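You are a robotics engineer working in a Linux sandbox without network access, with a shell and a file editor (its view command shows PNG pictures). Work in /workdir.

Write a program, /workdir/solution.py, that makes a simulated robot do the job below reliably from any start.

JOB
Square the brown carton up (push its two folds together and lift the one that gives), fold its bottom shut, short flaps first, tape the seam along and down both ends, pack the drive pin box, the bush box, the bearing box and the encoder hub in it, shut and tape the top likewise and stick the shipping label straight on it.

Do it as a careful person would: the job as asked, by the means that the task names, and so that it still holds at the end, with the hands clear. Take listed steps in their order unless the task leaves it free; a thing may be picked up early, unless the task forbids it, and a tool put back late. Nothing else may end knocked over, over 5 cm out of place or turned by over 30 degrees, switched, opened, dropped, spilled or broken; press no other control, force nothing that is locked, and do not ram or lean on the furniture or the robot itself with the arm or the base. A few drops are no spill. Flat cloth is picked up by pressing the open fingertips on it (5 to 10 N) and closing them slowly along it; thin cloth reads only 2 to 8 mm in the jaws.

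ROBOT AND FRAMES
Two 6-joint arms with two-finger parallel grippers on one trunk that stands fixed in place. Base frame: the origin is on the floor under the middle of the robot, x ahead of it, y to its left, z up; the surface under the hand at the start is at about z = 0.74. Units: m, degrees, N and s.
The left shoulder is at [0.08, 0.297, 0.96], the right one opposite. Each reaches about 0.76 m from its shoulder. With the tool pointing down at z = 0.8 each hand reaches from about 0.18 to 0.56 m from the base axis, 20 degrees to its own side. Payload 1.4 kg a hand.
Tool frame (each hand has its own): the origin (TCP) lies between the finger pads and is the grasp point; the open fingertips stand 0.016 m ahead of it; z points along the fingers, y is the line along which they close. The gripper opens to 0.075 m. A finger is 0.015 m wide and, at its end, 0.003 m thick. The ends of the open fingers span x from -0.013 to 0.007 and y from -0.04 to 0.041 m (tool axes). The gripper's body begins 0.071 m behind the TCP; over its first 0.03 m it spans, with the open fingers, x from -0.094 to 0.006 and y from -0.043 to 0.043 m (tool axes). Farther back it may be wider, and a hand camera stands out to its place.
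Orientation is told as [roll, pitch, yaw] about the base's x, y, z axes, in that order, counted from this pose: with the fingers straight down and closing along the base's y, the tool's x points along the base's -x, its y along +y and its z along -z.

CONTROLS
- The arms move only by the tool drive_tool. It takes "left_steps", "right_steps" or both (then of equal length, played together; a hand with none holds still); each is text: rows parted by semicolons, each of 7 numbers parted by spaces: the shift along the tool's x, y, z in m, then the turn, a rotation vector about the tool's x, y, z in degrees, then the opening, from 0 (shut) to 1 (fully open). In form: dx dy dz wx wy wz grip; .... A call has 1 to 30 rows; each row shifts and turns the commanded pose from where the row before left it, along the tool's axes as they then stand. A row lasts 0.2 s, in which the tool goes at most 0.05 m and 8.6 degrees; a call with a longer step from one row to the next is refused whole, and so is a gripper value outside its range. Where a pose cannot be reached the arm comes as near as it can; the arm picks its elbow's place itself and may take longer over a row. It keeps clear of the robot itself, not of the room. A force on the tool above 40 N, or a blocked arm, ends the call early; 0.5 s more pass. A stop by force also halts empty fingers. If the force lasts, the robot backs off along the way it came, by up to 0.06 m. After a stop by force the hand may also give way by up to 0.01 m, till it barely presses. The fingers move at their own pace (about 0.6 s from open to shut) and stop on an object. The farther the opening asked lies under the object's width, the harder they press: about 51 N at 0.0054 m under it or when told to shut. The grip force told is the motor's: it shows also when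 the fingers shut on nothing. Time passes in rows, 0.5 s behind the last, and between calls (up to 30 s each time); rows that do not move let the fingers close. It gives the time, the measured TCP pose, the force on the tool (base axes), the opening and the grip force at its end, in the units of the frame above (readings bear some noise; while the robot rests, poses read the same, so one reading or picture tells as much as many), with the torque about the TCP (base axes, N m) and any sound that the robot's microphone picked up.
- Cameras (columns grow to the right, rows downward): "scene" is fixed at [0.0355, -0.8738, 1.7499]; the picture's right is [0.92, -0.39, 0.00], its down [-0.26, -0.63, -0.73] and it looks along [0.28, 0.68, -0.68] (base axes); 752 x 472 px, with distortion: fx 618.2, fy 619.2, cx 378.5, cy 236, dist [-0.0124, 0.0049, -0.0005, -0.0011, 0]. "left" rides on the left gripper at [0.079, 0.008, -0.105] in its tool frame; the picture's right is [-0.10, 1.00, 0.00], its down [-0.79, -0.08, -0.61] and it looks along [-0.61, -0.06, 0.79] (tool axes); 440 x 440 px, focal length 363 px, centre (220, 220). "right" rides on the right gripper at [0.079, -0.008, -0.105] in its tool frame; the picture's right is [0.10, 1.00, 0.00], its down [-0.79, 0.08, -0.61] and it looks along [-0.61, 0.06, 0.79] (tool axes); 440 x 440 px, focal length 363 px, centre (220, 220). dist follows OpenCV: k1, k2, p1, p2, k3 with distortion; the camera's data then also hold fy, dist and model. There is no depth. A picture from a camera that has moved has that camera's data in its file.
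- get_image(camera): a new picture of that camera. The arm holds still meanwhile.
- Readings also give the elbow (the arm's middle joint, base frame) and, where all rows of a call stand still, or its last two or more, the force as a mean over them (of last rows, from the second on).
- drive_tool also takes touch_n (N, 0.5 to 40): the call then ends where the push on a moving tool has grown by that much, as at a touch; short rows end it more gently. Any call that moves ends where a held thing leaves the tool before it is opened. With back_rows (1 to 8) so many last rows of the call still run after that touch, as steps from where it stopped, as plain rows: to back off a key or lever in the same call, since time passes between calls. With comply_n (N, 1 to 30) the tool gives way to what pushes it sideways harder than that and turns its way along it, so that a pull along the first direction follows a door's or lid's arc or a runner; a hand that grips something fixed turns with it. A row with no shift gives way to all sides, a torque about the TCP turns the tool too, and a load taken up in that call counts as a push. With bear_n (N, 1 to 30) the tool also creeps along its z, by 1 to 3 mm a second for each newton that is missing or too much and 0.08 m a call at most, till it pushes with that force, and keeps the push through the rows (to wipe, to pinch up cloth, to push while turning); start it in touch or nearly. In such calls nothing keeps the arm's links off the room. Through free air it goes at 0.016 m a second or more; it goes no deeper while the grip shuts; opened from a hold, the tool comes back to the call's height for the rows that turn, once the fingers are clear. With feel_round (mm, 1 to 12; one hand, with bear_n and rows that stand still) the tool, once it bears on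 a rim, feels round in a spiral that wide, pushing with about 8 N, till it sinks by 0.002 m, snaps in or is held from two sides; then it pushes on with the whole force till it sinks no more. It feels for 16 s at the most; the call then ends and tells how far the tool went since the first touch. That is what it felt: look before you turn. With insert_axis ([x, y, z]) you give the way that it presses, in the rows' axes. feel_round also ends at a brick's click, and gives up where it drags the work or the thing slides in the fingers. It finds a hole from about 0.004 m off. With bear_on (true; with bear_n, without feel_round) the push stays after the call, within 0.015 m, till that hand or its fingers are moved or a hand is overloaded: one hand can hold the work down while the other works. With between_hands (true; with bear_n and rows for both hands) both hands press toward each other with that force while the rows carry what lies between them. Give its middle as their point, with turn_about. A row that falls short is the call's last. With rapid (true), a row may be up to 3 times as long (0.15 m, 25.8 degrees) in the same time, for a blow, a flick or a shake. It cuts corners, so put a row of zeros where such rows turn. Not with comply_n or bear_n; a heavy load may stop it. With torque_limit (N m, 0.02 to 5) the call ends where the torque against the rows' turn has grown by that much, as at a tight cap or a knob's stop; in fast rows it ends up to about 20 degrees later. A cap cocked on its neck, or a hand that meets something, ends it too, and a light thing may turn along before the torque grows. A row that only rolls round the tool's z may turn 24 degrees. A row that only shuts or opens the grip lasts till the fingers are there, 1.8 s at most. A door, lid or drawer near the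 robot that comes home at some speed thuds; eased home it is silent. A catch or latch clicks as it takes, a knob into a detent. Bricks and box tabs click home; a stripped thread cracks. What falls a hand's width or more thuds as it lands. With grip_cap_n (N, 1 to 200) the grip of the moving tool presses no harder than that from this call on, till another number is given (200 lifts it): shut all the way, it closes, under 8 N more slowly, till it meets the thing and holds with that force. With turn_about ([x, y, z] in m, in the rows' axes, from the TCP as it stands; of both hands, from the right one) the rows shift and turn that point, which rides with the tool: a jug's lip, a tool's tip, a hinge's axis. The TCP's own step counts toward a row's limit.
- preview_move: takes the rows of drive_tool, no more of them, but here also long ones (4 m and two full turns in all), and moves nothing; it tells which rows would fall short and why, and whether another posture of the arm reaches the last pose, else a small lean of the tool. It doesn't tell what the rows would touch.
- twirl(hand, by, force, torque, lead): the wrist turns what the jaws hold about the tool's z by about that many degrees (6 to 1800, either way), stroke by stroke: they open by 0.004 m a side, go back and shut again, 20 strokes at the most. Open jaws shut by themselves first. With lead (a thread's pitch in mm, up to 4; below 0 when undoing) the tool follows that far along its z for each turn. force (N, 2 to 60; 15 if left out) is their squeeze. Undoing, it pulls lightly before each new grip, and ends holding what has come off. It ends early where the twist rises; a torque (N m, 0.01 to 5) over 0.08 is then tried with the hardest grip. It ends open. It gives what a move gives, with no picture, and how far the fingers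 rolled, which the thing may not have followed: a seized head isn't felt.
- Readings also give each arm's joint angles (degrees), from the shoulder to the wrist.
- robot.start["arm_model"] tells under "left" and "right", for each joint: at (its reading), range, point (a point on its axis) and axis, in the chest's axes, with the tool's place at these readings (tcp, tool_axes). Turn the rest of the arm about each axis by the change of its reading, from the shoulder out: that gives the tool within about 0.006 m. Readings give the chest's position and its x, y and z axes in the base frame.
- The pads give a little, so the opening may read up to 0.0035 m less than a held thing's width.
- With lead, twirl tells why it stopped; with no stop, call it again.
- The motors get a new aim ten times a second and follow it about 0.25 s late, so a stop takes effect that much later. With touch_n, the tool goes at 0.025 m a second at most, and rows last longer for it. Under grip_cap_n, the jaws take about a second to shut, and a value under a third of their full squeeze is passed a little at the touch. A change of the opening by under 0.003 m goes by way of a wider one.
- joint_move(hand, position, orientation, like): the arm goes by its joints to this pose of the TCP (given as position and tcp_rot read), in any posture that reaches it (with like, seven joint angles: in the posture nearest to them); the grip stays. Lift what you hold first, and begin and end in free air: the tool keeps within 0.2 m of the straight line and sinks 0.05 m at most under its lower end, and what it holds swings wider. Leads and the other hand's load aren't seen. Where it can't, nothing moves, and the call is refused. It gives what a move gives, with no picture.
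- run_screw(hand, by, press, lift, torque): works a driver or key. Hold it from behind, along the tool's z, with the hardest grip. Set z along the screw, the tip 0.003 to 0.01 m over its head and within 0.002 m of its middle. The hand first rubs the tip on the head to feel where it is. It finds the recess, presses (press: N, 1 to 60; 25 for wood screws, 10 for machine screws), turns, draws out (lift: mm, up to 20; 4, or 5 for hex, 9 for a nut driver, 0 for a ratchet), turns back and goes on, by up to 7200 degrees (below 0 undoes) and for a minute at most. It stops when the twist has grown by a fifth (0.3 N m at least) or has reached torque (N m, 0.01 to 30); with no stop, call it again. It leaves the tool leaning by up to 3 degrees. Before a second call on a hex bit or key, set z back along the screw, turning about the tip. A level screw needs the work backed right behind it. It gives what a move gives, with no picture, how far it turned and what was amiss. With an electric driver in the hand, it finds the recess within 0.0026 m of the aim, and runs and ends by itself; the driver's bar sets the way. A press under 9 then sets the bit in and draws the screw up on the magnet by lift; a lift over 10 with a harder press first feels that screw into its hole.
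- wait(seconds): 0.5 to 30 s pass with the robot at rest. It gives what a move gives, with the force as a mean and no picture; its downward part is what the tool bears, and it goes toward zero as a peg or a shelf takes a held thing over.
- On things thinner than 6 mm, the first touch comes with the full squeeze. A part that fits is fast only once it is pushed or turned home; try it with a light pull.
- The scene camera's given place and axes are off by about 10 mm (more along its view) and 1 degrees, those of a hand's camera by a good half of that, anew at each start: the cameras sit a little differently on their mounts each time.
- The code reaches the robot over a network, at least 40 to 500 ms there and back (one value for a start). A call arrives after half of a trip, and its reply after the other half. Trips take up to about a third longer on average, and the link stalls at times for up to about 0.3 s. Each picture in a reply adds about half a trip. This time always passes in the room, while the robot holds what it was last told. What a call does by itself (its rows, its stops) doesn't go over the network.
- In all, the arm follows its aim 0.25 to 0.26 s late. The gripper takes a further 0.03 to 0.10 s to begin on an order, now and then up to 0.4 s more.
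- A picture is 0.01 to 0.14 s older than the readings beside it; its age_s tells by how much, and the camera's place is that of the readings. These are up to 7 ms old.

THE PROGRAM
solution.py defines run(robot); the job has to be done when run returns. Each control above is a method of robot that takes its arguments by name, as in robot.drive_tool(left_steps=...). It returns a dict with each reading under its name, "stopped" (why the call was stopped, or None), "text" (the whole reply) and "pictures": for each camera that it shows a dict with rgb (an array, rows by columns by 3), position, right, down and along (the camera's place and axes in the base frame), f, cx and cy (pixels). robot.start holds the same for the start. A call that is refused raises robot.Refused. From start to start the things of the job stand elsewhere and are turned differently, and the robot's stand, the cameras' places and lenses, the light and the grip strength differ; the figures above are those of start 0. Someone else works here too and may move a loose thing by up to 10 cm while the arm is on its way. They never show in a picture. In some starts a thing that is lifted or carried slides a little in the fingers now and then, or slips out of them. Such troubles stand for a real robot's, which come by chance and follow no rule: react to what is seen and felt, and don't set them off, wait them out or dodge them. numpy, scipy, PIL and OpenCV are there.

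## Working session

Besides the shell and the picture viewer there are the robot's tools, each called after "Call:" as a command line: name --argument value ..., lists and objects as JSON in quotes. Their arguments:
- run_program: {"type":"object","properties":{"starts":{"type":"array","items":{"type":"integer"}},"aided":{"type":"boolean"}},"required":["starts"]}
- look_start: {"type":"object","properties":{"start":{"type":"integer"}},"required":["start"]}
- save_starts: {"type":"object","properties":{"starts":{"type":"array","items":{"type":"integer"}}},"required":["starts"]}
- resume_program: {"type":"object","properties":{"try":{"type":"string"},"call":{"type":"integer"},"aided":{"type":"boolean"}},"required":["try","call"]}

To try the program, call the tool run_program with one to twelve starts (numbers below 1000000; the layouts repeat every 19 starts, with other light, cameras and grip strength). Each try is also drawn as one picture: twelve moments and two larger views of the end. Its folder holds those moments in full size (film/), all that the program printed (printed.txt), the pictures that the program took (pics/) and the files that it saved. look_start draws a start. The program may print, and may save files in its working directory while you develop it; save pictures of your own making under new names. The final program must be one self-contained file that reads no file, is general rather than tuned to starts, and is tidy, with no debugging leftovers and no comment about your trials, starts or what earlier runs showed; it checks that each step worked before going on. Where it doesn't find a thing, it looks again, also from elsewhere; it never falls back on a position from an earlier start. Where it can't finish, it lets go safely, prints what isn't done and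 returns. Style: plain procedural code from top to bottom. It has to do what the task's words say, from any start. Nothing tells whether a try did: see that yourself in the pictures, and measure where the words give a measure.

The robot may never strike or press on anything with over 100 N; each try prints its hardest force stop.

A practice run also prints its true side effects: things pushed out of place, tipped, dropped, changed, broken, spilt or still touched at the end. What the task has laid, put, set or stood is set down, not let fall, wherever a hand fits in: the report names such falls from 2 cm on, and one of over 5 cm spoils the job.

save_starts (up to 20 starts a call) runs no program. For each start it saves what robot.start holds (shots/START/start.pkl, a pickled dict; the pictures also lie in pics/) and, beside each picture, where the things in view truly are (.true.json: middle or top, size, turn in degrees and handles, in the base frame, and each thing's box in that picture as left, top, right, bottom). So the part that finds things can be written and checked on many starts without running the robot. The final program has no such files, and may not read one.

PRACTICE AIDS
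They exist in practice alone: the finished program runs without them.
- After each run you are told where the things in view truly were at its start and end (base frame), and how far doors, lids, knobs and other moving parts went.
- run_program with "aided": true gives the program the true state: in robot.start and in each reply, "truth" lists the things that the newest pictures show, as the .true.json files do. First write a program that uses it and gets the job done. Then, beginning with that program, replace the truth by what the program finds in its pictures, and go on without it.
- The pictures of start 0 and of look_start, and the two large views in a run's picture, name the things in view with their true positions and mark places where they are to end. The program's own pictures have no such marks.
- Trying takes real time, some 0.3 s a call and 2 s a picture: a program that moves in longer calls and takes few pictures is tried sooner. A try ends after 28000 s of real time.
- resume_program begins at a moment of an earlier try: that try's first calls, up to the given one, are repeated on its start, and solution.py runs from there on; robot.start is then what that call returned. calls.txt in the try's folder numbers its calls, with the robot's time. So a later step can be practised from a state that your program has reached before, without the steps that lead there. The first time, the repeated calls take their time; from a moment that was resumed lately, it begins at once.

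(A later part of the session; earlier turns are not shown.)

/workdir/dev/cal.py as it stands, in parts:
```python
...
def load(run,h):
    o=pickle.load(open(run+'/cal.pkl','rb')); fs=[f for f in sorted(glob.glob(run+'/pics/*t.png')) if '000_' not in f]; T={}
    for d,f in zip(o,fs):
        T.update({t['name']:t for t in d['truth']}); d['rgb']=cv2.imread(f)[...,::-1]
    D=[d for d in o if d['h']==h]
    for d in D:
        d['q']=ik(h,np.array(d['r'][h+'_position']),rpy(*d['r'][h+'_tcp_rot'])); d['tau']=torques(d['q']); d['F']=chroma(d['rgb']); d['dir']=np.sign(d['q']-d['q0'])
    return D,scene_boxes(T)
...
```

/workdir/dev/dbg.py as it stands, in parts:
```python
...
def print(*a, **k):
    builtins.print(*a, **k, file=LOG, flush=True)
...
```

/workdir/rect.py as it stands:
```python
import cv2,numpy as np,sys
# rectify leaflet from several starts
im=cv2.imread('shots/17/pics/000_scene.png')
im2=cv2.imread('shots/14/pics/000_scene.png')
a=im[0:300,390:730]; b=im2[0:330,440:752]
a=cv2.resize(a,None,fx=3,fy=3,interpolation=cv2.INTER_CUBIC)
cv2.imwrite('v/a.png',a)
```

View /workdir/v/a.png

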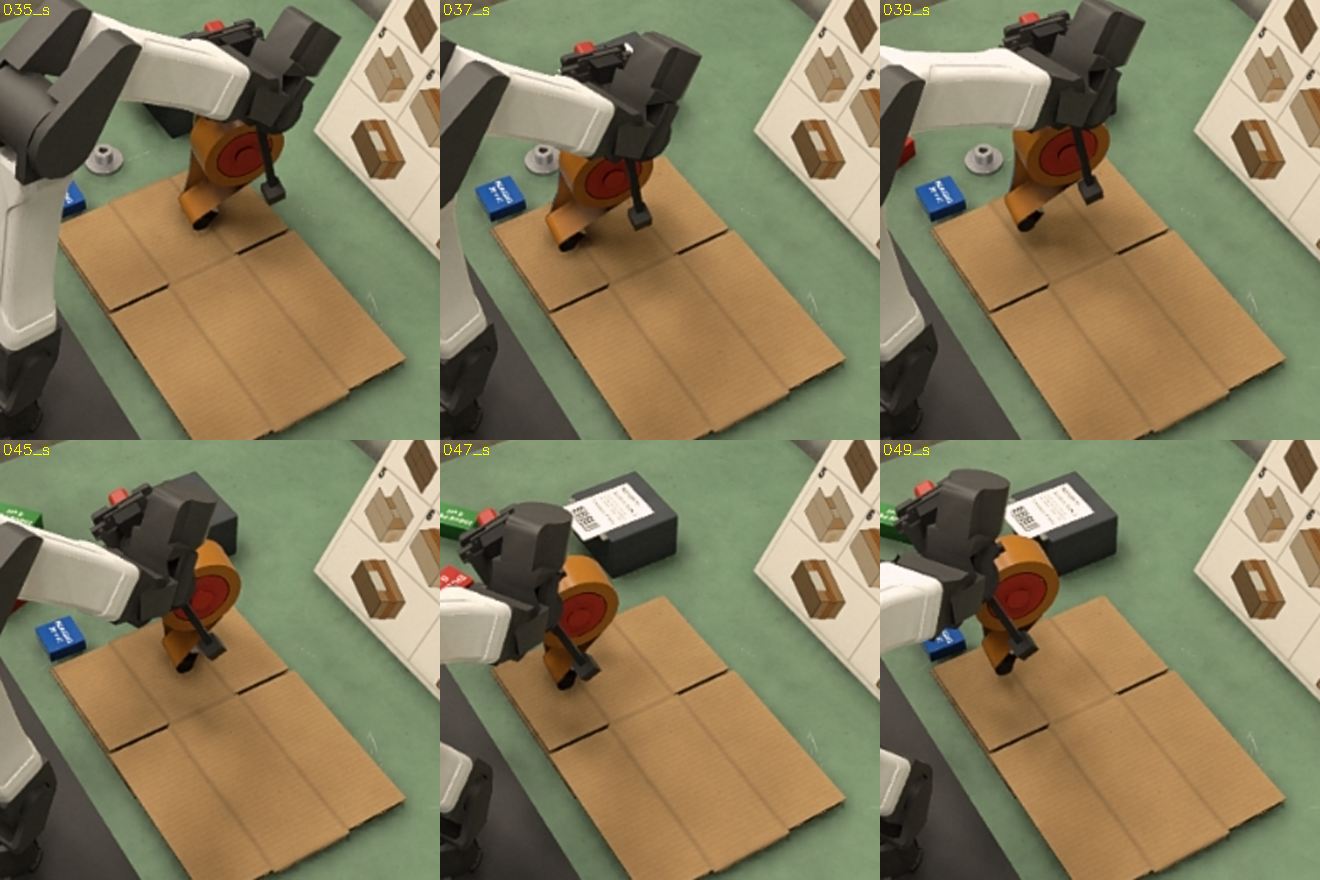

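```bash
cd /workdir; cat dev/a_arm.py
```

```text
import numpy as np
import cv2
from scipy.spatial.transform import Rotation

HANDS = ('left', 'right')
X, Y, Z = np.eye(3)
TABLE = 0.74
S = {}


class Failed(Exception):
    pass


# ---------------------------------------------------------------- geometry

def rx(a):
    c, s = np.cos(np.radians(a)), np.sin(np.radians(a))
    return np.array([[1, 0, 0], [0, c, -s], [0, s, c]])


def ry(a):
    c, s = np.cos(np.radians(a)), np.sin(np.radians(a))
    return np.array([[c, 0, s], [0, 1, 0], [-s, 0, c]])


def rz(a):
    c, s = np.cos(np.radians(a)), np.sin(np.radians(a))
    return np.array([[c, -s, 0], [s, c, 0], [0, 0, 1]])


def vec(*v):
    return np.array(v, float)


def norm(v):
    return float(np.linalg.norm(v))


def unit(v):
    return np.asarray(v, float) / norm(v)


def cross(a, b):
    return np.array([a[1] * b[2] - a[2] * b[1], a[2] * b[0] - a[0] * b[2], a[0] * b[1] - a[1] * b[0]])


def wrap(a, period=360):
    return (a + period / 2) % period - period / 2


def turn(v):
    """Rotation matrix of a rotation vector in degrees."""
    return cv2.Rodrigues(np.radians(np.asarray(v, float)))[0]


def turn_of(R):
    return Rotation.from_matrix(R).as_rotvec(degrees=True)


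def frame(z, x=None, y=None):
    z = unit(z)
    if x is None:
        x = cross(y, z)
    x = unit(x - z * np.dot(x, z))
    return np.column_stack([x, cross(z, x), z])


def rpy(roll, pitch, yaw):
    return rz(yaw) @ ry(pitch) @ rx(roll) @ np.diag([-1.0, 1, -1])


def between(a, b, t):
    return a[0] + (b[0] - a[0]) * t, a[1] @ turn(turn_of(a[1].T @ b[1]) * t)


# ---------------------------------------------------------------- arm model
# The left arm is worked out as the mirror image of the right one.

LIMITS = np.array([[-148, 173], [-88, 118], [25, 175], [-88, 88], [2, 178], [-118, 118]], float)
SIDE = {'left': np.diag([1.0, -1, 1]), 'right': np.eye(3)}
ROOT = vec(0.06, -0.3, 0.96)
FLANGE = np.array([[0, 0, 1.0], [0, 1, 0], [-1, 0, 0]])
# Calibration of the arms: zero errors of the joints, shift and tilt of each arm's foot.
ZERO = {'left': vec(-0.29, 0.25, -0.23, 1.69, -0.45, 0.4), 'right': vec(-0.11, 1.49, 0.31, 1.5, -0.07, -1.04)}
FOOT = {'left': (vec(0.0070, 0.0003, -0.0017), rx(-0.15) @ ry(-0.70)),
        'right': (vec(0.0087, 0.0014, -0.0016), rx(-0.23) @ ry(-2.04))}
FLEX = vec(0, 0.03, 0.02, 0.43, 0.58, 0.61)     # degrees per N m, beyond the motors
PLAY = vec(0, 0.09, 0, 0.12, 0.13, 0.18)        # degrees
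SOFT = vec(0.1, 0.1, 0.2, 4.6, 5.7, 5.7)        # degrees per N m, of the servos


def chain(q):
    """Tool pose, and origins and axes of the joints, of the right arm."""
    R1 = rz(q[0])
    p2 = ROOT + 0.02 * R1[:, 0]
    p3 = p2 + R1 @ ry(q[1])[:, 2] * 0.264
    p4 = p3 + R1 @ ry(q[1] + q[2] - 90) @ vec(0.245, 0, 0.06)
    R4 = R1 @ ry(q[1] + q[2] + q[3] - 90)
    p5 = p4 + 0.074 * R4[:, 0]
    R6 = R4 @ rz(90 - q[4]) @ rx(q[5])
    origins = np.array([ROOT, p2, p3, p4, p5, p5])
    axes = np.array([Z, R1[:, 1], R1[:, 1], R1[:, 1], -R4[:, 2], R6[:, 0]])
    return p5 + R6 @ vec(0.1663, 0, -0.044), R6 @ FLANGE, origins, axes


def solve(p, R):
    """Joint angles of the right arm for a tool pose, or None."""
    w = p - R @ vec(0.044, 0, 0.1663) - ROOT
    q1 = np.degrees(np.arctan2(w[1], w[0]))
    Q = rz(-q1) @ R @ FLANGE.T
    swing = np.degrees(np.arcsin(np.clip(Q[1, 0], -1, 1)))
    pitch = np.arctan2(-Q[2, 0], Q[0, 0])
    rest = rz(-swing) @ ry(-np.degrees(pitch)) @ Q
    r, z = np.hypot(w[0], w[1]) - 0.02 - 0.074 * np.cos(pitch), w[2] + 0.074 * np.sin(pitch)
    upper, fore = 0.264, np.hypot(0.245, 0.06)
    c = (r * r + z * z - upper ** 2 - fore ** 2) / (2 * upper * fore)
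    if abs(c) > 1:
        return None
    bend = np.arccos(c)
    q2 = np.degrees(np.arctan2(r, z) - np.arctan2(fore * np.sin(bend), upper + fore * c))
    q3 = np.degrees(bend + np.arctan2(0.06, 0.245))
    return vec(q1, q2, q3, np.degrees(pitch) - q2 - q3 + 90, 90 - swing,
               np.degrees(np.arctan2(rest[2, 1], rest[1, 1])))


def mirror(h, p, R):
    return SIDE[h] @ p, SIDE[h] @ R @ SIDE[h]


def fk(h, q):
    """True tool pose for true joint angles."""
    p, R = chain(q)[:2]
    shift, tilt = FOOT[h]
    return mirror(h, ROOT + shift + tilt @ (p - ROOT), tilt @ R)


def ik(h, p, R):
    p, R = mirror(h, p, R)
    shift, tilt = FOOT[h]
    return solve(ROOT + tilt.T @ (p - ROOT - shift), tilt.T @ R)


def margin(h, p, R):
    """Degrees that the joints keep from their limits at a pose."""
    q = ik(h, p, R)
    if q is None:
        return -99.0
    q = q - ZERO[h]
    return min((q - LIMITS[:, 0]).min(), (LIMITS[:, 1] - q).min())


def torques(h, q, force=None, at=None):
    """Joint torques from the arm's own weight, and from its load and an outer force at a tool point."""
    p, R, origins, axes = chain(q)

    def of(F, P):
        return (np.cross(P - origins, F) * axes).sum(1)

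    masses = ((1.24, origins[1:3].mean(0), 2), (0.85, origins[2:4].mean(0), 3),
              (0.46, origins[4] - 0.055 * axes[4], 4), (0.35, origins[4], 5), (0.6, p + R @ vec(-0.04, 0, -0.1), 6))
    own = sum(of(-9.81 * m * Z, c) * (np.arange(6) < n) for m, c, n in masses)
    weight, centre = S['load'][h]
    load = of(-weight * Z, p + R @ SIDE[h] @ centre)
    return own, load, 0 * load if force is None else of(SIDE[h] @ force, p + R @ SIDE[h] @ at)


def slack(h, torque):
    return ZERO[h] + FLEX * torque + PLAY * np.tanh(torque / 0.05)


def reading(h):
    return np.array(S['reply'][h + '_position'], float), rpy(*S['reply'][h + '_tcp_rot'])


def joints(h):
    q = solve(*mirror(h, *reading(h)))
    told = np.array(S['reply'][h + '_joint angles'])[[0, 1, 3, 4, 5, 6]]
    return told if q is None or np.abs(q - told).max() > 3 else q


def pose(h):
    """Where the tool truly is."""
    q = joints(h)
    own, load, _ = torques(h, q)
    sent = solve(*mirror(h, *S['sent'][h]))
    if sent is not None:
        give = (q - sent)[3:]
        bent = np.sign(give) * np.maximum(np.abs(give) - 0.5, 0) / SOFT[3:]
        load[3:] = np.where(np.abs(bent - load[3:]) < 0.2, load[3:], bent)
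    return fk(h, q + slack(h, own + load))


def point(h, at):
    p, R = pose(h)
    return p + R @ at


def order(h, p, R, push=None, at=None):
    """The command that brings the tool truly to a pose while its point 'at' pushes with a force."""
    q = ik(h, p, R)
    if q is None:
        raise Failed('a pose is out of reach of the %s arm' % h)
    own, load, outer = torques(h, q, None if push is None else -push, at)
    return mirror(h, *chain(q - slack(h, own + load + outer) - SOFT * (load + outer))[:2])


# ---------------------------------------------------------------- moving

def begin(robot):
    S.update(robot=robot, reply=robot.start, load={h: (0.0, 0 * Z) for h in HANDS})
    S['sent'] = {h: reading(h) for h in HANDS}
    S['goal'] = {h: pose(h) for h in HANDS}
    S['grip'] = {h: min(1.0, gap(h) / 0.075) for h in HANDS}


def gap(h):
    return S['reply'][h + '_finger_gap']


def resync(h):
    S['sent'][h] = reading(h)
    S['goal'][h] = pose(h)


def drive(paths, grips=None, step=0.04, swing=7.0, hold=0, **options):
    """Lead the hands through equally many waypoints (p, R) or (p, R, push, at). False if cut short."""
    grips = {h: (grips or {}).get(h, S['grip'][h]) for h in paths}
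    last = {h: S['sent'][h] for h in paths}
    rows = {h: [] for h in paths}
    for points in zip(*paths.values()):
        aim = {h: order(h, *w) for h, w in zip(paths, points)}
        n = int(max(max(norm(aim[h][0] - last[h][0]) / step, norm(turn_of(last[h][1].T @ aim[h][1])) / swing)
                    for h in paths)) + 1
        for h in paths:
            rows[h] += [between(last[h], aim[h], (i + 1) / n) for i in range(n)]
        last = aim
    for h in paths:
        rows[h] += [last[h]] * hold
    for first in range(0, len(rows[h]), 30):
        text = {}
        for h in paths:
            lines = []
            for p, R in rows[h][first:first + 30]:
                p0, R0 = S['sent'][h]
                lines.append('%.6f %.6f %.6f %.4f %.4f %.4f %.4f' % (*(R0.T @ (p - p0)), *turn_of(R0.T @ R), grips[h]))
                S['sent'][h] = p, R
            text[h + '_steps'] = '; '.join(lines)
            S['grip'][h] = grips[h]
        S['reply'] = S['robot'].drive_tool(**text, **options)
        if S['reply']['stopped'] or 'short' in S['reply']['text']:
            for h in paths:
                resync(h)
            return False
    for h in paths:
        S['goal'][h] = paths[h][-1][:2]
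    return True


def line(a, b, step=0.04, swing=10):
    n = int(max(norm(b[0] - a[0]) / step, norm(turn_of(a[1].T @ b[1])) / swing)) + 1
    return [between(a, b, (i + 1) / n) for i in range(n)]


def go(left=None, right=None, grips=None, **options):
    """Straight move of one or both hands."""
    aim = {h: w for h, w in zip(HANDS, (left, right)) if w is not None}
    return drive({h: [w] for h, w in aim.items()}, grips, **options)


def swing_to(aims, grips=None):
    """Move by the joints."""
    start = {h: ik(h, *S['goal'][h]) for h in aims}
    end = {h: ik(h, *aims[h]) for h in aims}
    if any(q is None for q in (*start.values(), *end.values())):
        raise Failed('a pose is out of reach')
    n = int(max(np.abs(end[h] - start[h]).max() for h in aims) / 5) + 1
    return drive({h: [fk(h, start[h] + (end[h] - start[h]) * (i + 1) / n) for i in range(n)] for h in aims},
                 grips, step=0.049, swing=8.5)


def grip(h, opening, **options):
    S['grip'][h] = opening
    S['reply'] = S['robot'].drive_tool(**{h + '_steps': '0 0 0 0 0 0 %.4f' % opening}, **options)


def pause(seconds=0.5):
    S['reply'] = S['robot'].wait(seconds=seconds)
```

```bash
cd /workdir; cat dev/dbg.py dev/gun.py dev/e9.py; cat mk.sh L M; ls dev
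```

```text
import builtins, pickle, threading, os, time
np.set_printoptions(precision=3, suppress=True, linewidth=160)
LOG = open('log.txt', 'w')
def print(*a, **k):
    builtins.print(*a, **k, file=LOG, flush=True)
TR = {}
def tr(r=None):
    T = {t['name'].replace('brown carton ', ''): t for t in (r or S['reply']).get('truth') or []}
    TR.update(T); return T
def ang(tag='', r=None):
    T = tr(r)
    f = lambda n: '%.0f' % (T[n]['now'] + 0.0) if n in T else '?'
    s = 'wall %s bot[lrfb] %s top %s' % (f('left wall') if 'left wall' in T else f('right wall'), ','.join(f(w + ' bottom flap') for w in ('left', 'right', 'front', 'back')), ','.join(f(w + ' top flap') for w in ('left', 'right', 'front', 'back')))
    c = T.get('brown carton')
    print('   ', tag, s, '' if c is None else (c['centre'], c['yaw'], c['tilt']))
def snap(cam):
    r = S['robot'].get_image(camera=cam); tr(r); S['img'] = r
    return r['pictures'][cam]
def scene(tag=''):
    snap('scene'); ang(tag, S['img'])
def show(tag, hands=HANDS):
    r = S['reply']
    for h in hands:
        p, R = pose(h); c = S['goal'][h]
        print(tag, 't%.0f' % r['time_s'], h[0], p.round(3), 'e', np.round((p - c[0]) * 1000).astype(int), np.round(turn_of(R @ c[1].T)).astype(int), 'F', np.round(r[h + '_ft_force']).astype(int), 'g%.3f' % gap(h), np.round(joints(h)).astype(int))
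_drive = drive
def drive(paths, *a, **k):
    for h, ps in paths.items():
        m = [margin(h, *p[:2]) for p in ps]
        if min(m) < 3: print('MARGIN', h, ps[int(np.argmin(m))][0], ik(h, *ps[int(np.argmin(m))][:2]))
    ok = _drive(paths, *a, **k)
    ex = [l for l in S['reply']['text'].split('\n') if not l.startswith(('stops so far', 'left_', 'right_', 'chest', 'time_s', 'left joints', 'right joints'))]
    if ex: print('  >>', ex)
    return ok
WATCH = 900
def _dog():
    t0 = time.time()
    while time.time() - t0 < WATCH:
        threading.Event().wait(2)
    print('WATCHDOG'); os._exit(3)
threading.Thread(target=_dog, daemon=True).start()
import glob
class Counter:
    def __init__(s, robot, n=0): s.r = robot; s.n = n; s.start = robot.start; s.Refused = robot.Refused
    def __getattr__(s, k):
        f = getattr(s.r, k)
        def g(*a, **kw):
            s.n += 1; return f(*a, **kw)
        return g
def checkpoint(name):
    pause(0.5)
    d = {k: v for k, v in S.items() if k not in ('robot', 'reply', 'img')}
    pickle.dump(dict(S=d, TR=TR, n=S['robot'].n, t=S['reply']['time_s'], p=S['reply']['right_position'], name=name), open('ck_%s.pkl' % name, 'wb')); print('CHECKPOINT', name, 'call', S['robot'].n, 't', S['reply']['time_s'])
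def dev_begin(robot):
    begin(Counter(robot)); tr()
    if robot.start['time_s'] > 0.01:
        best = None
        for f in glob.glob('../*/ck_*.pkl'):
            d = pickle.load(open(f, 'rb')); e = abs(d['t'] - robot.start['time_s']) + 100 * norm(np.subtract(d['p'], robot.start['right_position']))
            if best is None or (round(e, 2), -os.path.getmtime(f)) < best[0]: best = ((round(e, 2), -os.path.getmtime(f)), d, f)
        d = best[1]; S.update(d['S']); TR.update(d['TR']); S['robot'].n = d['n']; print('RESUME', best[2], best[0][0], robot.start['time_s']); return d['name']
ROLLER = np.array([0.141, -0.050, 0.0])
def gun_grasp(beta, xg=-0.065, zg=-0.006):
    return np.array([xg, -0.019, zg]), frame([np.sin(np.radians(beta)), 0, -np.cos(np.radians(beta))], x=[-1, 0, -0.001])
def gun_pose(P, d, e):
    c, s = np.cos(np.radians(e)), np.sin(np.radians(e)); Z = np.array([0, 0, 1.0])
    x, y = -c * d - s * Z, c * Z - s * d; G = np.column_stack([x, y, np.cross(x, y)])
    return np.array(P) - G @ ROLLER, G
def gun_tool(g, grasp):
    return g[0] + g[1] @ grasp[0], g[1] @ grasp[1]
def pick(h, p, R):
    swing_to({h: (p + 0.09 * Z, R)}, {h: 1.0}); drive({h: [(p + 0.02 * Z, R)]}); drive({h: [(p, R)]}, step=0.01); grip(h, 0); show('gripped', [h])
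def hold_gun(grasp):
    S['load']['right'] = (3.9, grasp[1].T @ (vec(0.02, 0, 0) - grasp[0]))
def fetch_gun():
    g0 = (vec(0.394, -0.513, 0.769), rz(5)); a = gun_grasp(0, -0.06)
    p, R = gun_tool(g0, a); pick('right', p, R); hold_gun(a)
    go(right=(p + 0.04 * Z, R), step=0.015); scene(); print(TR['red tape gun'])
    g1 = (vec(0.36, -0.53, 0.769), rz(38))
    p, R = gun_tool(g1, a); go(right=(p + 0.04 * Z, R)); go(right=(p + 0.004 * Z, R), step=0.01); S['load']['right'] = (0, Z); go(right=(p, R)); grip('right', 1)
    go(right=(p + 0.1 * Z, R)); tr(); t = TR['red tape gun']; print(t); g1 = (np.array(t['centre']), rz(t['yaw']))
    b = gun_grasp(20, -0.055); b = (b[0], b[1] @ rz(180))
    p, R = gun_tool(g1, b); pick('right', p, R); hold_gun(b); go(right=(p + 0.04 * Z, R), step=0.015); go(right=(p + 0.22 * Z, R))
    return b
def gshow(tag, b):
    p, R = pose('right'); G = R @ b[1].T; c = p - G @ b[0]; t = tr().get('red tape gun', {})
    print(tag, 't%.0f' % S['reply']['time_s'], 'roller', c + G @ ROLLER, 'e%.0f' % np.degrees(np.arctan2(-G[2, 0], G[2, 1])), 'F', np.round(S['reply']['right_ft_force']), 'truth-kin', (t.get('centre', c) - c) * 1000, t.get('tilt'), TR['brown carton']['centre'], TR['brown carton']['yaw'], [n for n in tr() if 'tape' in n and 'gun' not in n])
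def run(robot):
    if not dev_begin(robot):
        go(left=(vec(0.30, 0.3, 0.96), rpy(0, 0, 0)))
        S['b'] = fetch_gun(); swing_to({'right': gun_tool(gun_pose(vec(0.42, -0.385, 0.87), rz(100)[:, 0], 70), S['b'])}); checkpoint('gun')
    b = S['b']; d = rz(100)[:, 0]; at = b[1].T @ (ROLLER - b[0])
    W = lambda P, e, F=None: (*gun_tool(gun_pose(P, d, e), b), F, at)
    swing_to({'right': W(vec(0.44, -0.12, 0.86), 80)[:2]})
    d = rz(172)[:, 0]
    for P, e, f in ((vec(0.415, -0.085, 0.763), 88, 10), (vec(0.39, -0.08, 0.763), 70, 10)):
        swing_to({'right': W(P + 0.06 * Z, e)[:2]}); go(right=W(P + 0.012 * Z, e)); gshow('near', b)
        go(right=W(P, e, -f * Z), step=0.006); pause(1); gshow('press', b); scene()
        go(right=W(P + 0.08 * d, e, -f * Z + 2 * d), step=0.005); gshow('roll', b); scene()
        go(right=W(P + 0.08 * d + 0.04 * Z, e), step=0.008); gshow('lift', b); scene()
#!/bin/bash
cd /workdir; cat "$@" > solution.py; python3 -c "import ast;ast.parse(open('solution.py').read())"
#!/bin/bash
cd /workdir; R=$(ls -d runs/*/ | tail -1); cut -c1-${1:-230} $R/log.txt; tail -5 $R/printed.txt
#!/bin/bash
# M cols scale sed-range [glob] : montage of last run's pics (scene cropped)
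cd /workdir; R=${RUN:-$(ls -d runs/*/ | tail -1)}; python3 - "$1" "$2" $(ls $R/pics/*${4:-}.png | grep -v 000_ | sed -n "$3") <<'P'
import sys,os,cv2,numpy as np
cols=int(sys.argv[1]); sc=float(sys.argv[2]); ims=[]
crop=[int(v) for v in os.environ.get('CROP','170,30,610,470').split(',')]
for f in sys.argv[3:]:
    im=cv2.imread(f)
    if 'scene' in f: im=im[crop[1]:crop[3],crop[0]:crop[2]]
    im=cv2.resize(im,(int(440*sc),int(440*sc)),interpolation=cv2.INTER_CUBIC if sc*440>im.shape[0] else cv2.INTER_AREA); cv2.putText(im,os.path.basename(f)[:5],(2,14),0,0.5,(0,255,255)); ims.append(im)
while len(ims)%cols: ims.append(ims[0]*0)
cv2.imwrite('v/a.png',np.vstack([np.hstack(ims[i:i+cols]) for i in range(0,len(ims),cols)]))
P
a_arm.py
cal.pkl
cal.py
cal2.py
cal3.pkl
cam.py
col.py
dbg.py
e1.py
e2.py
e3.py
e4.py
e5.py
e6.py
e7.py
e8.py
e9.py
gun.py
id.py
id2.py
id3.py
id4.py
id5.py
id6.py
id7.py
kin.py
lib0.py
lib1.py
plot.py
rect.py
s1.py
t.py
v3.py
view.py
views.pkl
```

```bash
cd /workdir; cat dev/e5.py; cat dev/col.py; cat dev/view.py; cat dev/rect.py dev/cam.py; python3 -c "
import json
d=json.load(open('shots/16/pics/000_scene.true.json'))
for t in d['things']: print(t)
"; ls shots/16 shots/16/pics
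```

```text
def point(h, off):
    p, R = meas(h); return p + R @ off
def track(goals, off, gain=1.0, step=0.012, lim=0.035, **kw):
    t = {}
    for h, (P, R) in goals.items():
        c = S['cmd'][h]; b = (c[0] + c[1] @ off[h] - point(h, off[h])) * gain
        b *= min(1, lim / max(np.linalg.norm(b), 1e-9))
        t[h] = (np.array(P) + b - R @ off[h], R)
    return go(**t, step=step, **kw)
def run(robot):
    init(robot); tr()
    x=0.372
    RL=rpy(-15,0,0); RR=rpy(25,0,0)
    off={'left':np.array([-0.002,-0.004,0.008]),'right':np.array([-0.002,0.004,0.008])}
    go(left=tip([x-0.005,0.014,0.83],RL), right=tip([x,-0.417,0.83],RR), gl=0, gr=0)
    go(left=tip([x-0.005,0.012,0.755],RL), right=tip([x,-0.417,0.755],RR))
    go(left=tip([x-0.005,0.010,0.740],RL), right=tip([x,-0.415,0.740],RR),step=0.005); show('c')
    go(left=tip([x-0.005,-0.015,0.742],RL), right=tip([x,-0.392,0.742],RR),step=0.005); show('d'); ang()
    go(left=tip([x-0.005,-0.022,0.742],RL), right=tip([x,-0.382,0.762],RR),step=0.005); show('d'); ang()
    for th,al in [(15,-1),(30,-1),(45,3),(60,10),(75,18),(90,25),(105,32),(120,38),(135,43),(145,46)]:
        t,a=np.radians([th,al]); A=0.241*np.array([0,np.cos(a),np.sin(a)]); B=0.172*np.array([0,-np.cos(t-a),np.sin(t-a)])
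        K=np.array([x,-0.2-(A[1]+B[1])/2,0.746-min(0,A[2])])
        f=min(1,th/75)
        track({'left':(K+A,rpy(-15-30*f**2,0,0)),'right':(K+B,rpy(25+12*f,0,0))},off); show('th%d'%th); ang(np.linalg.norm(point('left',off['left'])-point('right',off['right'])).round(3))
        if th in (30,60,90,120,145): scene()
    S['r']=robot.wait(seconds=3)
    for th,al in [(130,35),(115,25),(100,12),(90,5),(80,0),(70,0),(60,0)]:
        t,a=np.radians([th,al]); A=0.241*np.array([0,np.cos(a),np.sin(a)]); B=0.172*np.array([0,-np.cos(t-a),np.sin(t-a)])
        K=np.array([x,-0.2-(A[1]+B[1])/2,0.746-min(0,A[2])])
        track({'left':(K+A,rpy(-40,0,0)),'right':(K+B,rpy(37,0,0))},off,gain=0.7); show('th%d'%th); ang(np.linalg.norm(point('left',off['left'])-point('right',off['right'])).round(3))
    scene()
    S['r']=robot.wait(seconds=20); ang()
def hand_balls(gap):
    b = []
    for s in (-1, 1):
        for z, t in ((0.015, 0.003), (0.0, 0.006), (-0.015, 0.009), (-0.03, 0.016), (-0.045, 0.023), (-0.06, 0.03), (-0.075, 0.03)):
            b += [(0.005, s * gap / 2, z, 0.001), (0.005, s * (gap / 2 + t), z, 0.001)]
        for x, z, t in ((-0.01, 0.015, 0.003), (-0.021, 0.003, 0.005), (-0.032, -0.01, 0.007), (-0.044, -0.023, 0.01), (-0.055, -0.035, 0.013), (-0.078, -0.052, 0.018), (-0.1, -0.062, 0.022), (-0.05, -0.065, 0.03)):
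            b += [(x, s * gap / 2, z, 0.001), (x, s * (gap / 2 + t), z, 0.001)]
    b += [(x, y, -0.083, 0.013) for x in (-0.088, -0.065, -0.04, -0.01) for y in (-0.033, 0, 0.033)]
    b += [(-0.044, 0, z, 0.031) for z in (-0.11, -0.13, -0.15, -0.17, -0.185)]
    b += [(x, 0, -0.125, 0.009) for x in (0.0, 0.02, 0.04, 0.06)] + [(0.086, 0, -0.118, 0.02)]
    return np.array(b)
def arm_balls(h, p, R, gap=0.0):
    q = ik(h, np.asarray(p, float), R)
    if q is None:
        return None
    b = hand_balls(gap); b[:, :3] = b[:, :3] @ R.T + p
    p2, p3, p4, p5 = fk('right', q)[2]
    up3 = rz(q[0]) @ ry(q[1] + q[2] - 90)[:, 2]; up4 = rz(q[0]) @ ry(q[1] + q[2] + q[3] - 90)[:, 2]
    c = [(*(p5 + 0.065 * up4), 0.04), (*((p4 + p5) / 2 + 0.04 * up4), 0.035), (*p4, 0.038), (*p3, 0.05)]
    c += [(*(p4 + t * (p3 + 0.06 * up3 - p4)), 0.035) for t in np.linspace(0.15, 1, 6)]
    c += [(*(p2 + t * (p3 - p2)), 0.04) for t in np.linspace(0.2, 0.8, 4)]
    c = np.array(c)
    if h == 'left':
        c[:, 1] *= -1
    return np.vstack([b, c])
def box_gap(balls, box):
    c, R, half = box
    d = np.abs((balls[:, :3] - c) @ R) - half
    return (np.linalg.norm(np.maximum(d, 0), axis=1) + np.minimum(d.max(axis=1), 0) - balls[:, 3]).min()
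def balls_gap(a, b):
    return (np.linalg.norm(a[:, None, :3] - b[None, :, :3], axis=2) - a[:, None, 3] - b[None, :, 3]).min()
PLATE = (np.array([0.0, 0.0, 0.87]), np.eye(3), np.array([0.125, 0.40, 0.027]))
def jgo(h, p, R, g=None, rate=6):
    q = ik(h, np.asarray(p, float), R); q0 = ik(h, *S['cmd'][h])
    n = int(np.abs(q - q0).max() / rate) + 2
    while True:
        ps = [fk(h, q0 + (q - q0) * i / n)[:2] for i in range(n + 1)]
        if all(nsteps(a, b, 0.048, 8.4) == 1 for a, b in zip(ps, ps[1:])): break
        n += 1
    return play({h: ps[1:]}, None if g is None else {h: g})
def settle(hands, n=1):
    goal = {h: S['cmd'][h] for h in hands}
    for k in range(n):
        t = {}
        for h in hands:
            p, R = meas(h); c = S['cmd'][h]
            t[h] = (c[0] + goal[h][0] - p, goal[h][1] @ R.T @ c[1])
        play({h: [t[h]] for h in hands})
def jgo2(t, grips=None, rate=7):
    q0 = {h: ik(h, *S['cmd'][h]) for h in t}; q1 = {h: ik(h, np.asarray(t[h][0], float), t[h][1]) for h in t}
    n0 = int(max(np.abs(q1[h] - q0[h]).max() for h in t) / rate) + 1
    for n in range(n0, n0 + 80):
        ps = {h: [fk(h, q0[h] + (q1[h] - q0[h]) * i / n)[:2] for i in range(n + 1)] for h in t}
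        if all(nsteps(a, b, 0.047, 8.2) == 1 for h in t for a, b in zip(ps[h], ps[h][1:])): break
    return play({h: ps[h][1:] for h in t}, grips)
def mount(h):
    s = S['robot'].start; c = s['pictures'][h]; p, R = np.array(s[h + '_position']), rpy(*s[h + '_tcp_rot'])
    return R.T @ (np.array(c['position']) - p), R.T @ np.column_stack([c['right'], c['down'], c['along']])
def cam_pose(h, pos, tgt):
    pc, Rc = mount(h); best = (-99, None)
    for a in range(0, 360, 15):
        Q = frame(np.subtract(tgt, pos), y=[1, 0, 0.3]) @ rz(a) @ Rc.T; p = np.array(pos) - Q @ pc
        m = min(margin(h, p, Q), 20)
        if m > best[0]: best = (m, (p, Q))
    return best[1] if best[0] > 5 else None
def shot(h, out):
    c = snap(h); tr(S['img']); pc, Rc = mount(h); p, R = meas(h)
    x = {'right': [-2.1, 2.0, 3.3], 'left': [-5.4, 0.7, 14.0]}[h]
    W = R @ Rc @ Rot.from_rotvec(np.radians({'right': [-.48, -.39, -.56], 'left': [.17, .64, .19]}[h])).as_matrix(); c = dict(c, position=p + R @ (pc + np.array(x) / 1000), right=W[:, 0], down=W[:, 1], along=W[:, 2])
    out.append(dict(cam=c, meas=(p, R), truth=S['img'].get('truth'))); pickle.dump(out, open('shots.pkl', 'wb'))
import pickle,cv2,numpy as np,sys
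exec(open('/workdir/dev/kin.py').read()); exec(open('/workdir/dev/cam.py').read())
def rect(c,o,yaw,z,xr,yr,res,grid=0.01):
    xs=np.arange(xr[0],xr[1],res); ys=np.arange(yr[1],yr[0],-res); X,Y=np.meshgrid(xs,ys)
    P=np.column_stack([X.ravel(),Y.ravel(),0*X.ravel()])@rz(yaw).T+[o[0],o[1],z]
    uv=project(c,P).astype(np.float32).reshape(*X.shape,2); im=cv2.remap(np.ascontiguousarray(c['rgb'][...,::-1]),uv[...,0],uv[...,1],cv2.INTER_CUBIC)
    for gx in np.arange(np.ceil(xr[0]/grid),xr[1]/grid):
        for gy in np.arange(np.ceil(yr[0]/grid),yr[1]/grid):
            big=gx%5==0 and gy%5==0
            cv2.circle(im,(int(round((gx*grid-xr[0])/res)),int(round((yr[1]-gy*grid)/res))),2 if big else 1,(255,0,255) if big else (255,255,0),-1)
            if big: cv2.putText(im,'%d,%d'%(gx*grid*1000,gy*grid*1000),(int((gx*grid-xr[0])/res)+3,int((yr[1]-gy*grid)/res)-3),0,0.35,(255,255,255))
    return im
def project(c, P):
    P = np.atleast_2d(P) - c['position']
    d = P @ c['along']; x = P @ c['right'] / d; y = P @ c['down'] / d
    if 'dist' in c:
        k1, k2, p1, p2, k3 = c['dist']; r2 = x * x + y * y; g = 1 + k1 * r2 + k2 * r2 ** 2 + k3 * r2 ** 3
        x, y = x * g + 2 * p1 * x * y + p2 * (r2 + 2 * x * x), y * g + p1 * (r2 + 2 * y * y) + 2 * p2 * x * y
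    return np.column_stack([c['cx'] + c['f'] * x, c['cy'] + c.get('fy', c['f']) * y])
{'name': 'brown carton', 'centre': [0.375, -0.115, 0.742], 'size': [0.24, 0.101, 0.004], 'yaw': -90.0, 'tilt': 0, 'foot_top_z': [0.74, 0.743]}
{'name': 'drive pin box', 'centre': [0.316, 0.285, 0.755], 'size': [0.075, 0.042, 0.03], 'yaw': 128.0, 'tilt': 0, 'foot_top_z': [0.74, 0.77]}
{'name': 'brown carton inside', 'top': [0.33, -0.115, 0.828], 'size': [0.228, 0.158], 'yaw': -90.0}
{'name': 'bush box', 'centre': [0.241, 0.154, 0.755], 'size': [0.075, 0.05, 0.03], 'yaw': -159.0, 'tilt': 0, 'foot_top_z': [0.74, 0.77]}
{'name': 'bearing box', 'centre': [0.274, 0.041, 0.75], 'size': [0.052, 0.052, 0.02], 'yaw': -92.0, 'tilt': 0, 'foot_top_z': [0.74, 0.76], 'box': [308, 204, 331, 231]}
{'name': 'encoder hub', 'centre': [0.36, 0.08, 0.753], 'size': [0.054, 0.054, 0.026], 'yaw': -90.0, 'tilt': 0, 'foot_top_z': [0.74, 0.766], 'box': [330, 185, 353, 205]}
{'name': 'shipping label', 'centre': [0.49, 0.13, 0.815], 'size': [0.076, 0.114, 0.0], 'yaw': -90.0, 'tilt': 0, 'foot_top_z': [0.814, 0.816], 'box': [349, 134, 367, 146]}
{'name': 'brown carton front bottom flap', 'centre': [0.281, -0.115, 0.742], 'handles': [[0.246, -0.076, 0.742]], 'moves': 'turns', 'axis': [0.0, 1.0, 0.0], 'pivot': [0.324, -0.115, 0.742], 'now': 0.0, 'shut_open': [90.0, 0.0], 'box': [309, 236, 378, 312]}
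{'name': 'brown carton left bottom flap', 'centre': [0.285, -0.08, 0.749], 'handles': [[0.25, -0.107, 0.75]], 'moves': 'turns', 'axis': [0.0, -1.0, 0.03], 'pivot': [0.328, -0.08, 0.749], 'now': 0.0, 'shut_open': [90.0, 0.0], 'box': [311, 220, 380, 284]}
{'name': 'brown carton left wall', 'centre': [0.375, -0.08, 0.749], 'moves': 'turns', 'axis': [-1.0, 0.0, 0.0], 'pivot': [0.375, -0.165, 0.75], 'now': 2.0, 'shut_open': [90.0, 0.0], 'box': [344, 208, 418, 268]}
{'name': 'brown carton back bottom flap', 'centre': [0.281, -0.285, 0.752], 'handles': [[0.246, -0.324, 0.752]], 'moves': 'turns', 'axis': [0.0, -1.0, 0.0], 'pivot': [0.324, -0.285, 0.752], 'now': 0.0, 'shut_open': [90.0, 0.0], 'box': [345, 270, 441, 375]}
{'name': 'brown carton back wall', 'centre': [0.375, -0.285, 0.752], 'moves': 'turns', 'axis': [-1.0, 0.0, 0.0], 'pivot': [0.375, -0.405, 0.75], 'now': 178.0, 'shut_open': [90.0, 0.0], 'box': [379, 250, 486, 355]}
{'name': 'brown carton left top flap', 'centre': [0.465, -0.08, 0.749], 'handles': [[0.5, -0.08, 0.749]], 'moves': 'turns', 'axis': [0.0, 1.0, -0.03], 'pivot': [0.422, -0.08, 0.749], 'now': 0.0, 'shut_open': [90.0, 0.0], 'box': [383, 192, 451, 251]}
{'name': 'brown carton front top flap', 'centre': [0.469, -0.115, 0.742], 'handles': [[0.504, -0.115, 0.742]], 'moves': 'turns', 'axis': [0.0, -1.0, 0.0], 'pivot': [0.426, -0.115, 0.742], 'now': 0.0, 'shut_open': [90.0, 0.0], 'box': [412, 192, 451, 251]}
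{'name': 'label feeder', 'centre': [0.516, 0.13, 0.777], 'size': [0.12, 0.118, 0.075], 'yaw': -90.0, 'tilt': 0, 'foot_top_z': [0.74, 0.815], 'box': [356, 123, 420, 176]}
{'name': 'brown carton right bottom flap', 'centre': [0.285, -0.32, 0.745], 'handles': [[0.25, -0.293, 0.744]], 'moves': 'turns', 'axis': [0.0, 1.0, -0.03], 'pivot': [0.328, -0.32, 0.745], 'now': -0.0, 'shut_open': [90.0, 0.0], 'box': [404, 355, 441, 375]}
shots/16:
pics
start.pkl

shots/16/pics:
000_left.json
000_left.png
000_left.true.json
000_right.json
000_right.png
000_right.true.json
000_scene.json
000_scene.png
000_scene.true.json
```

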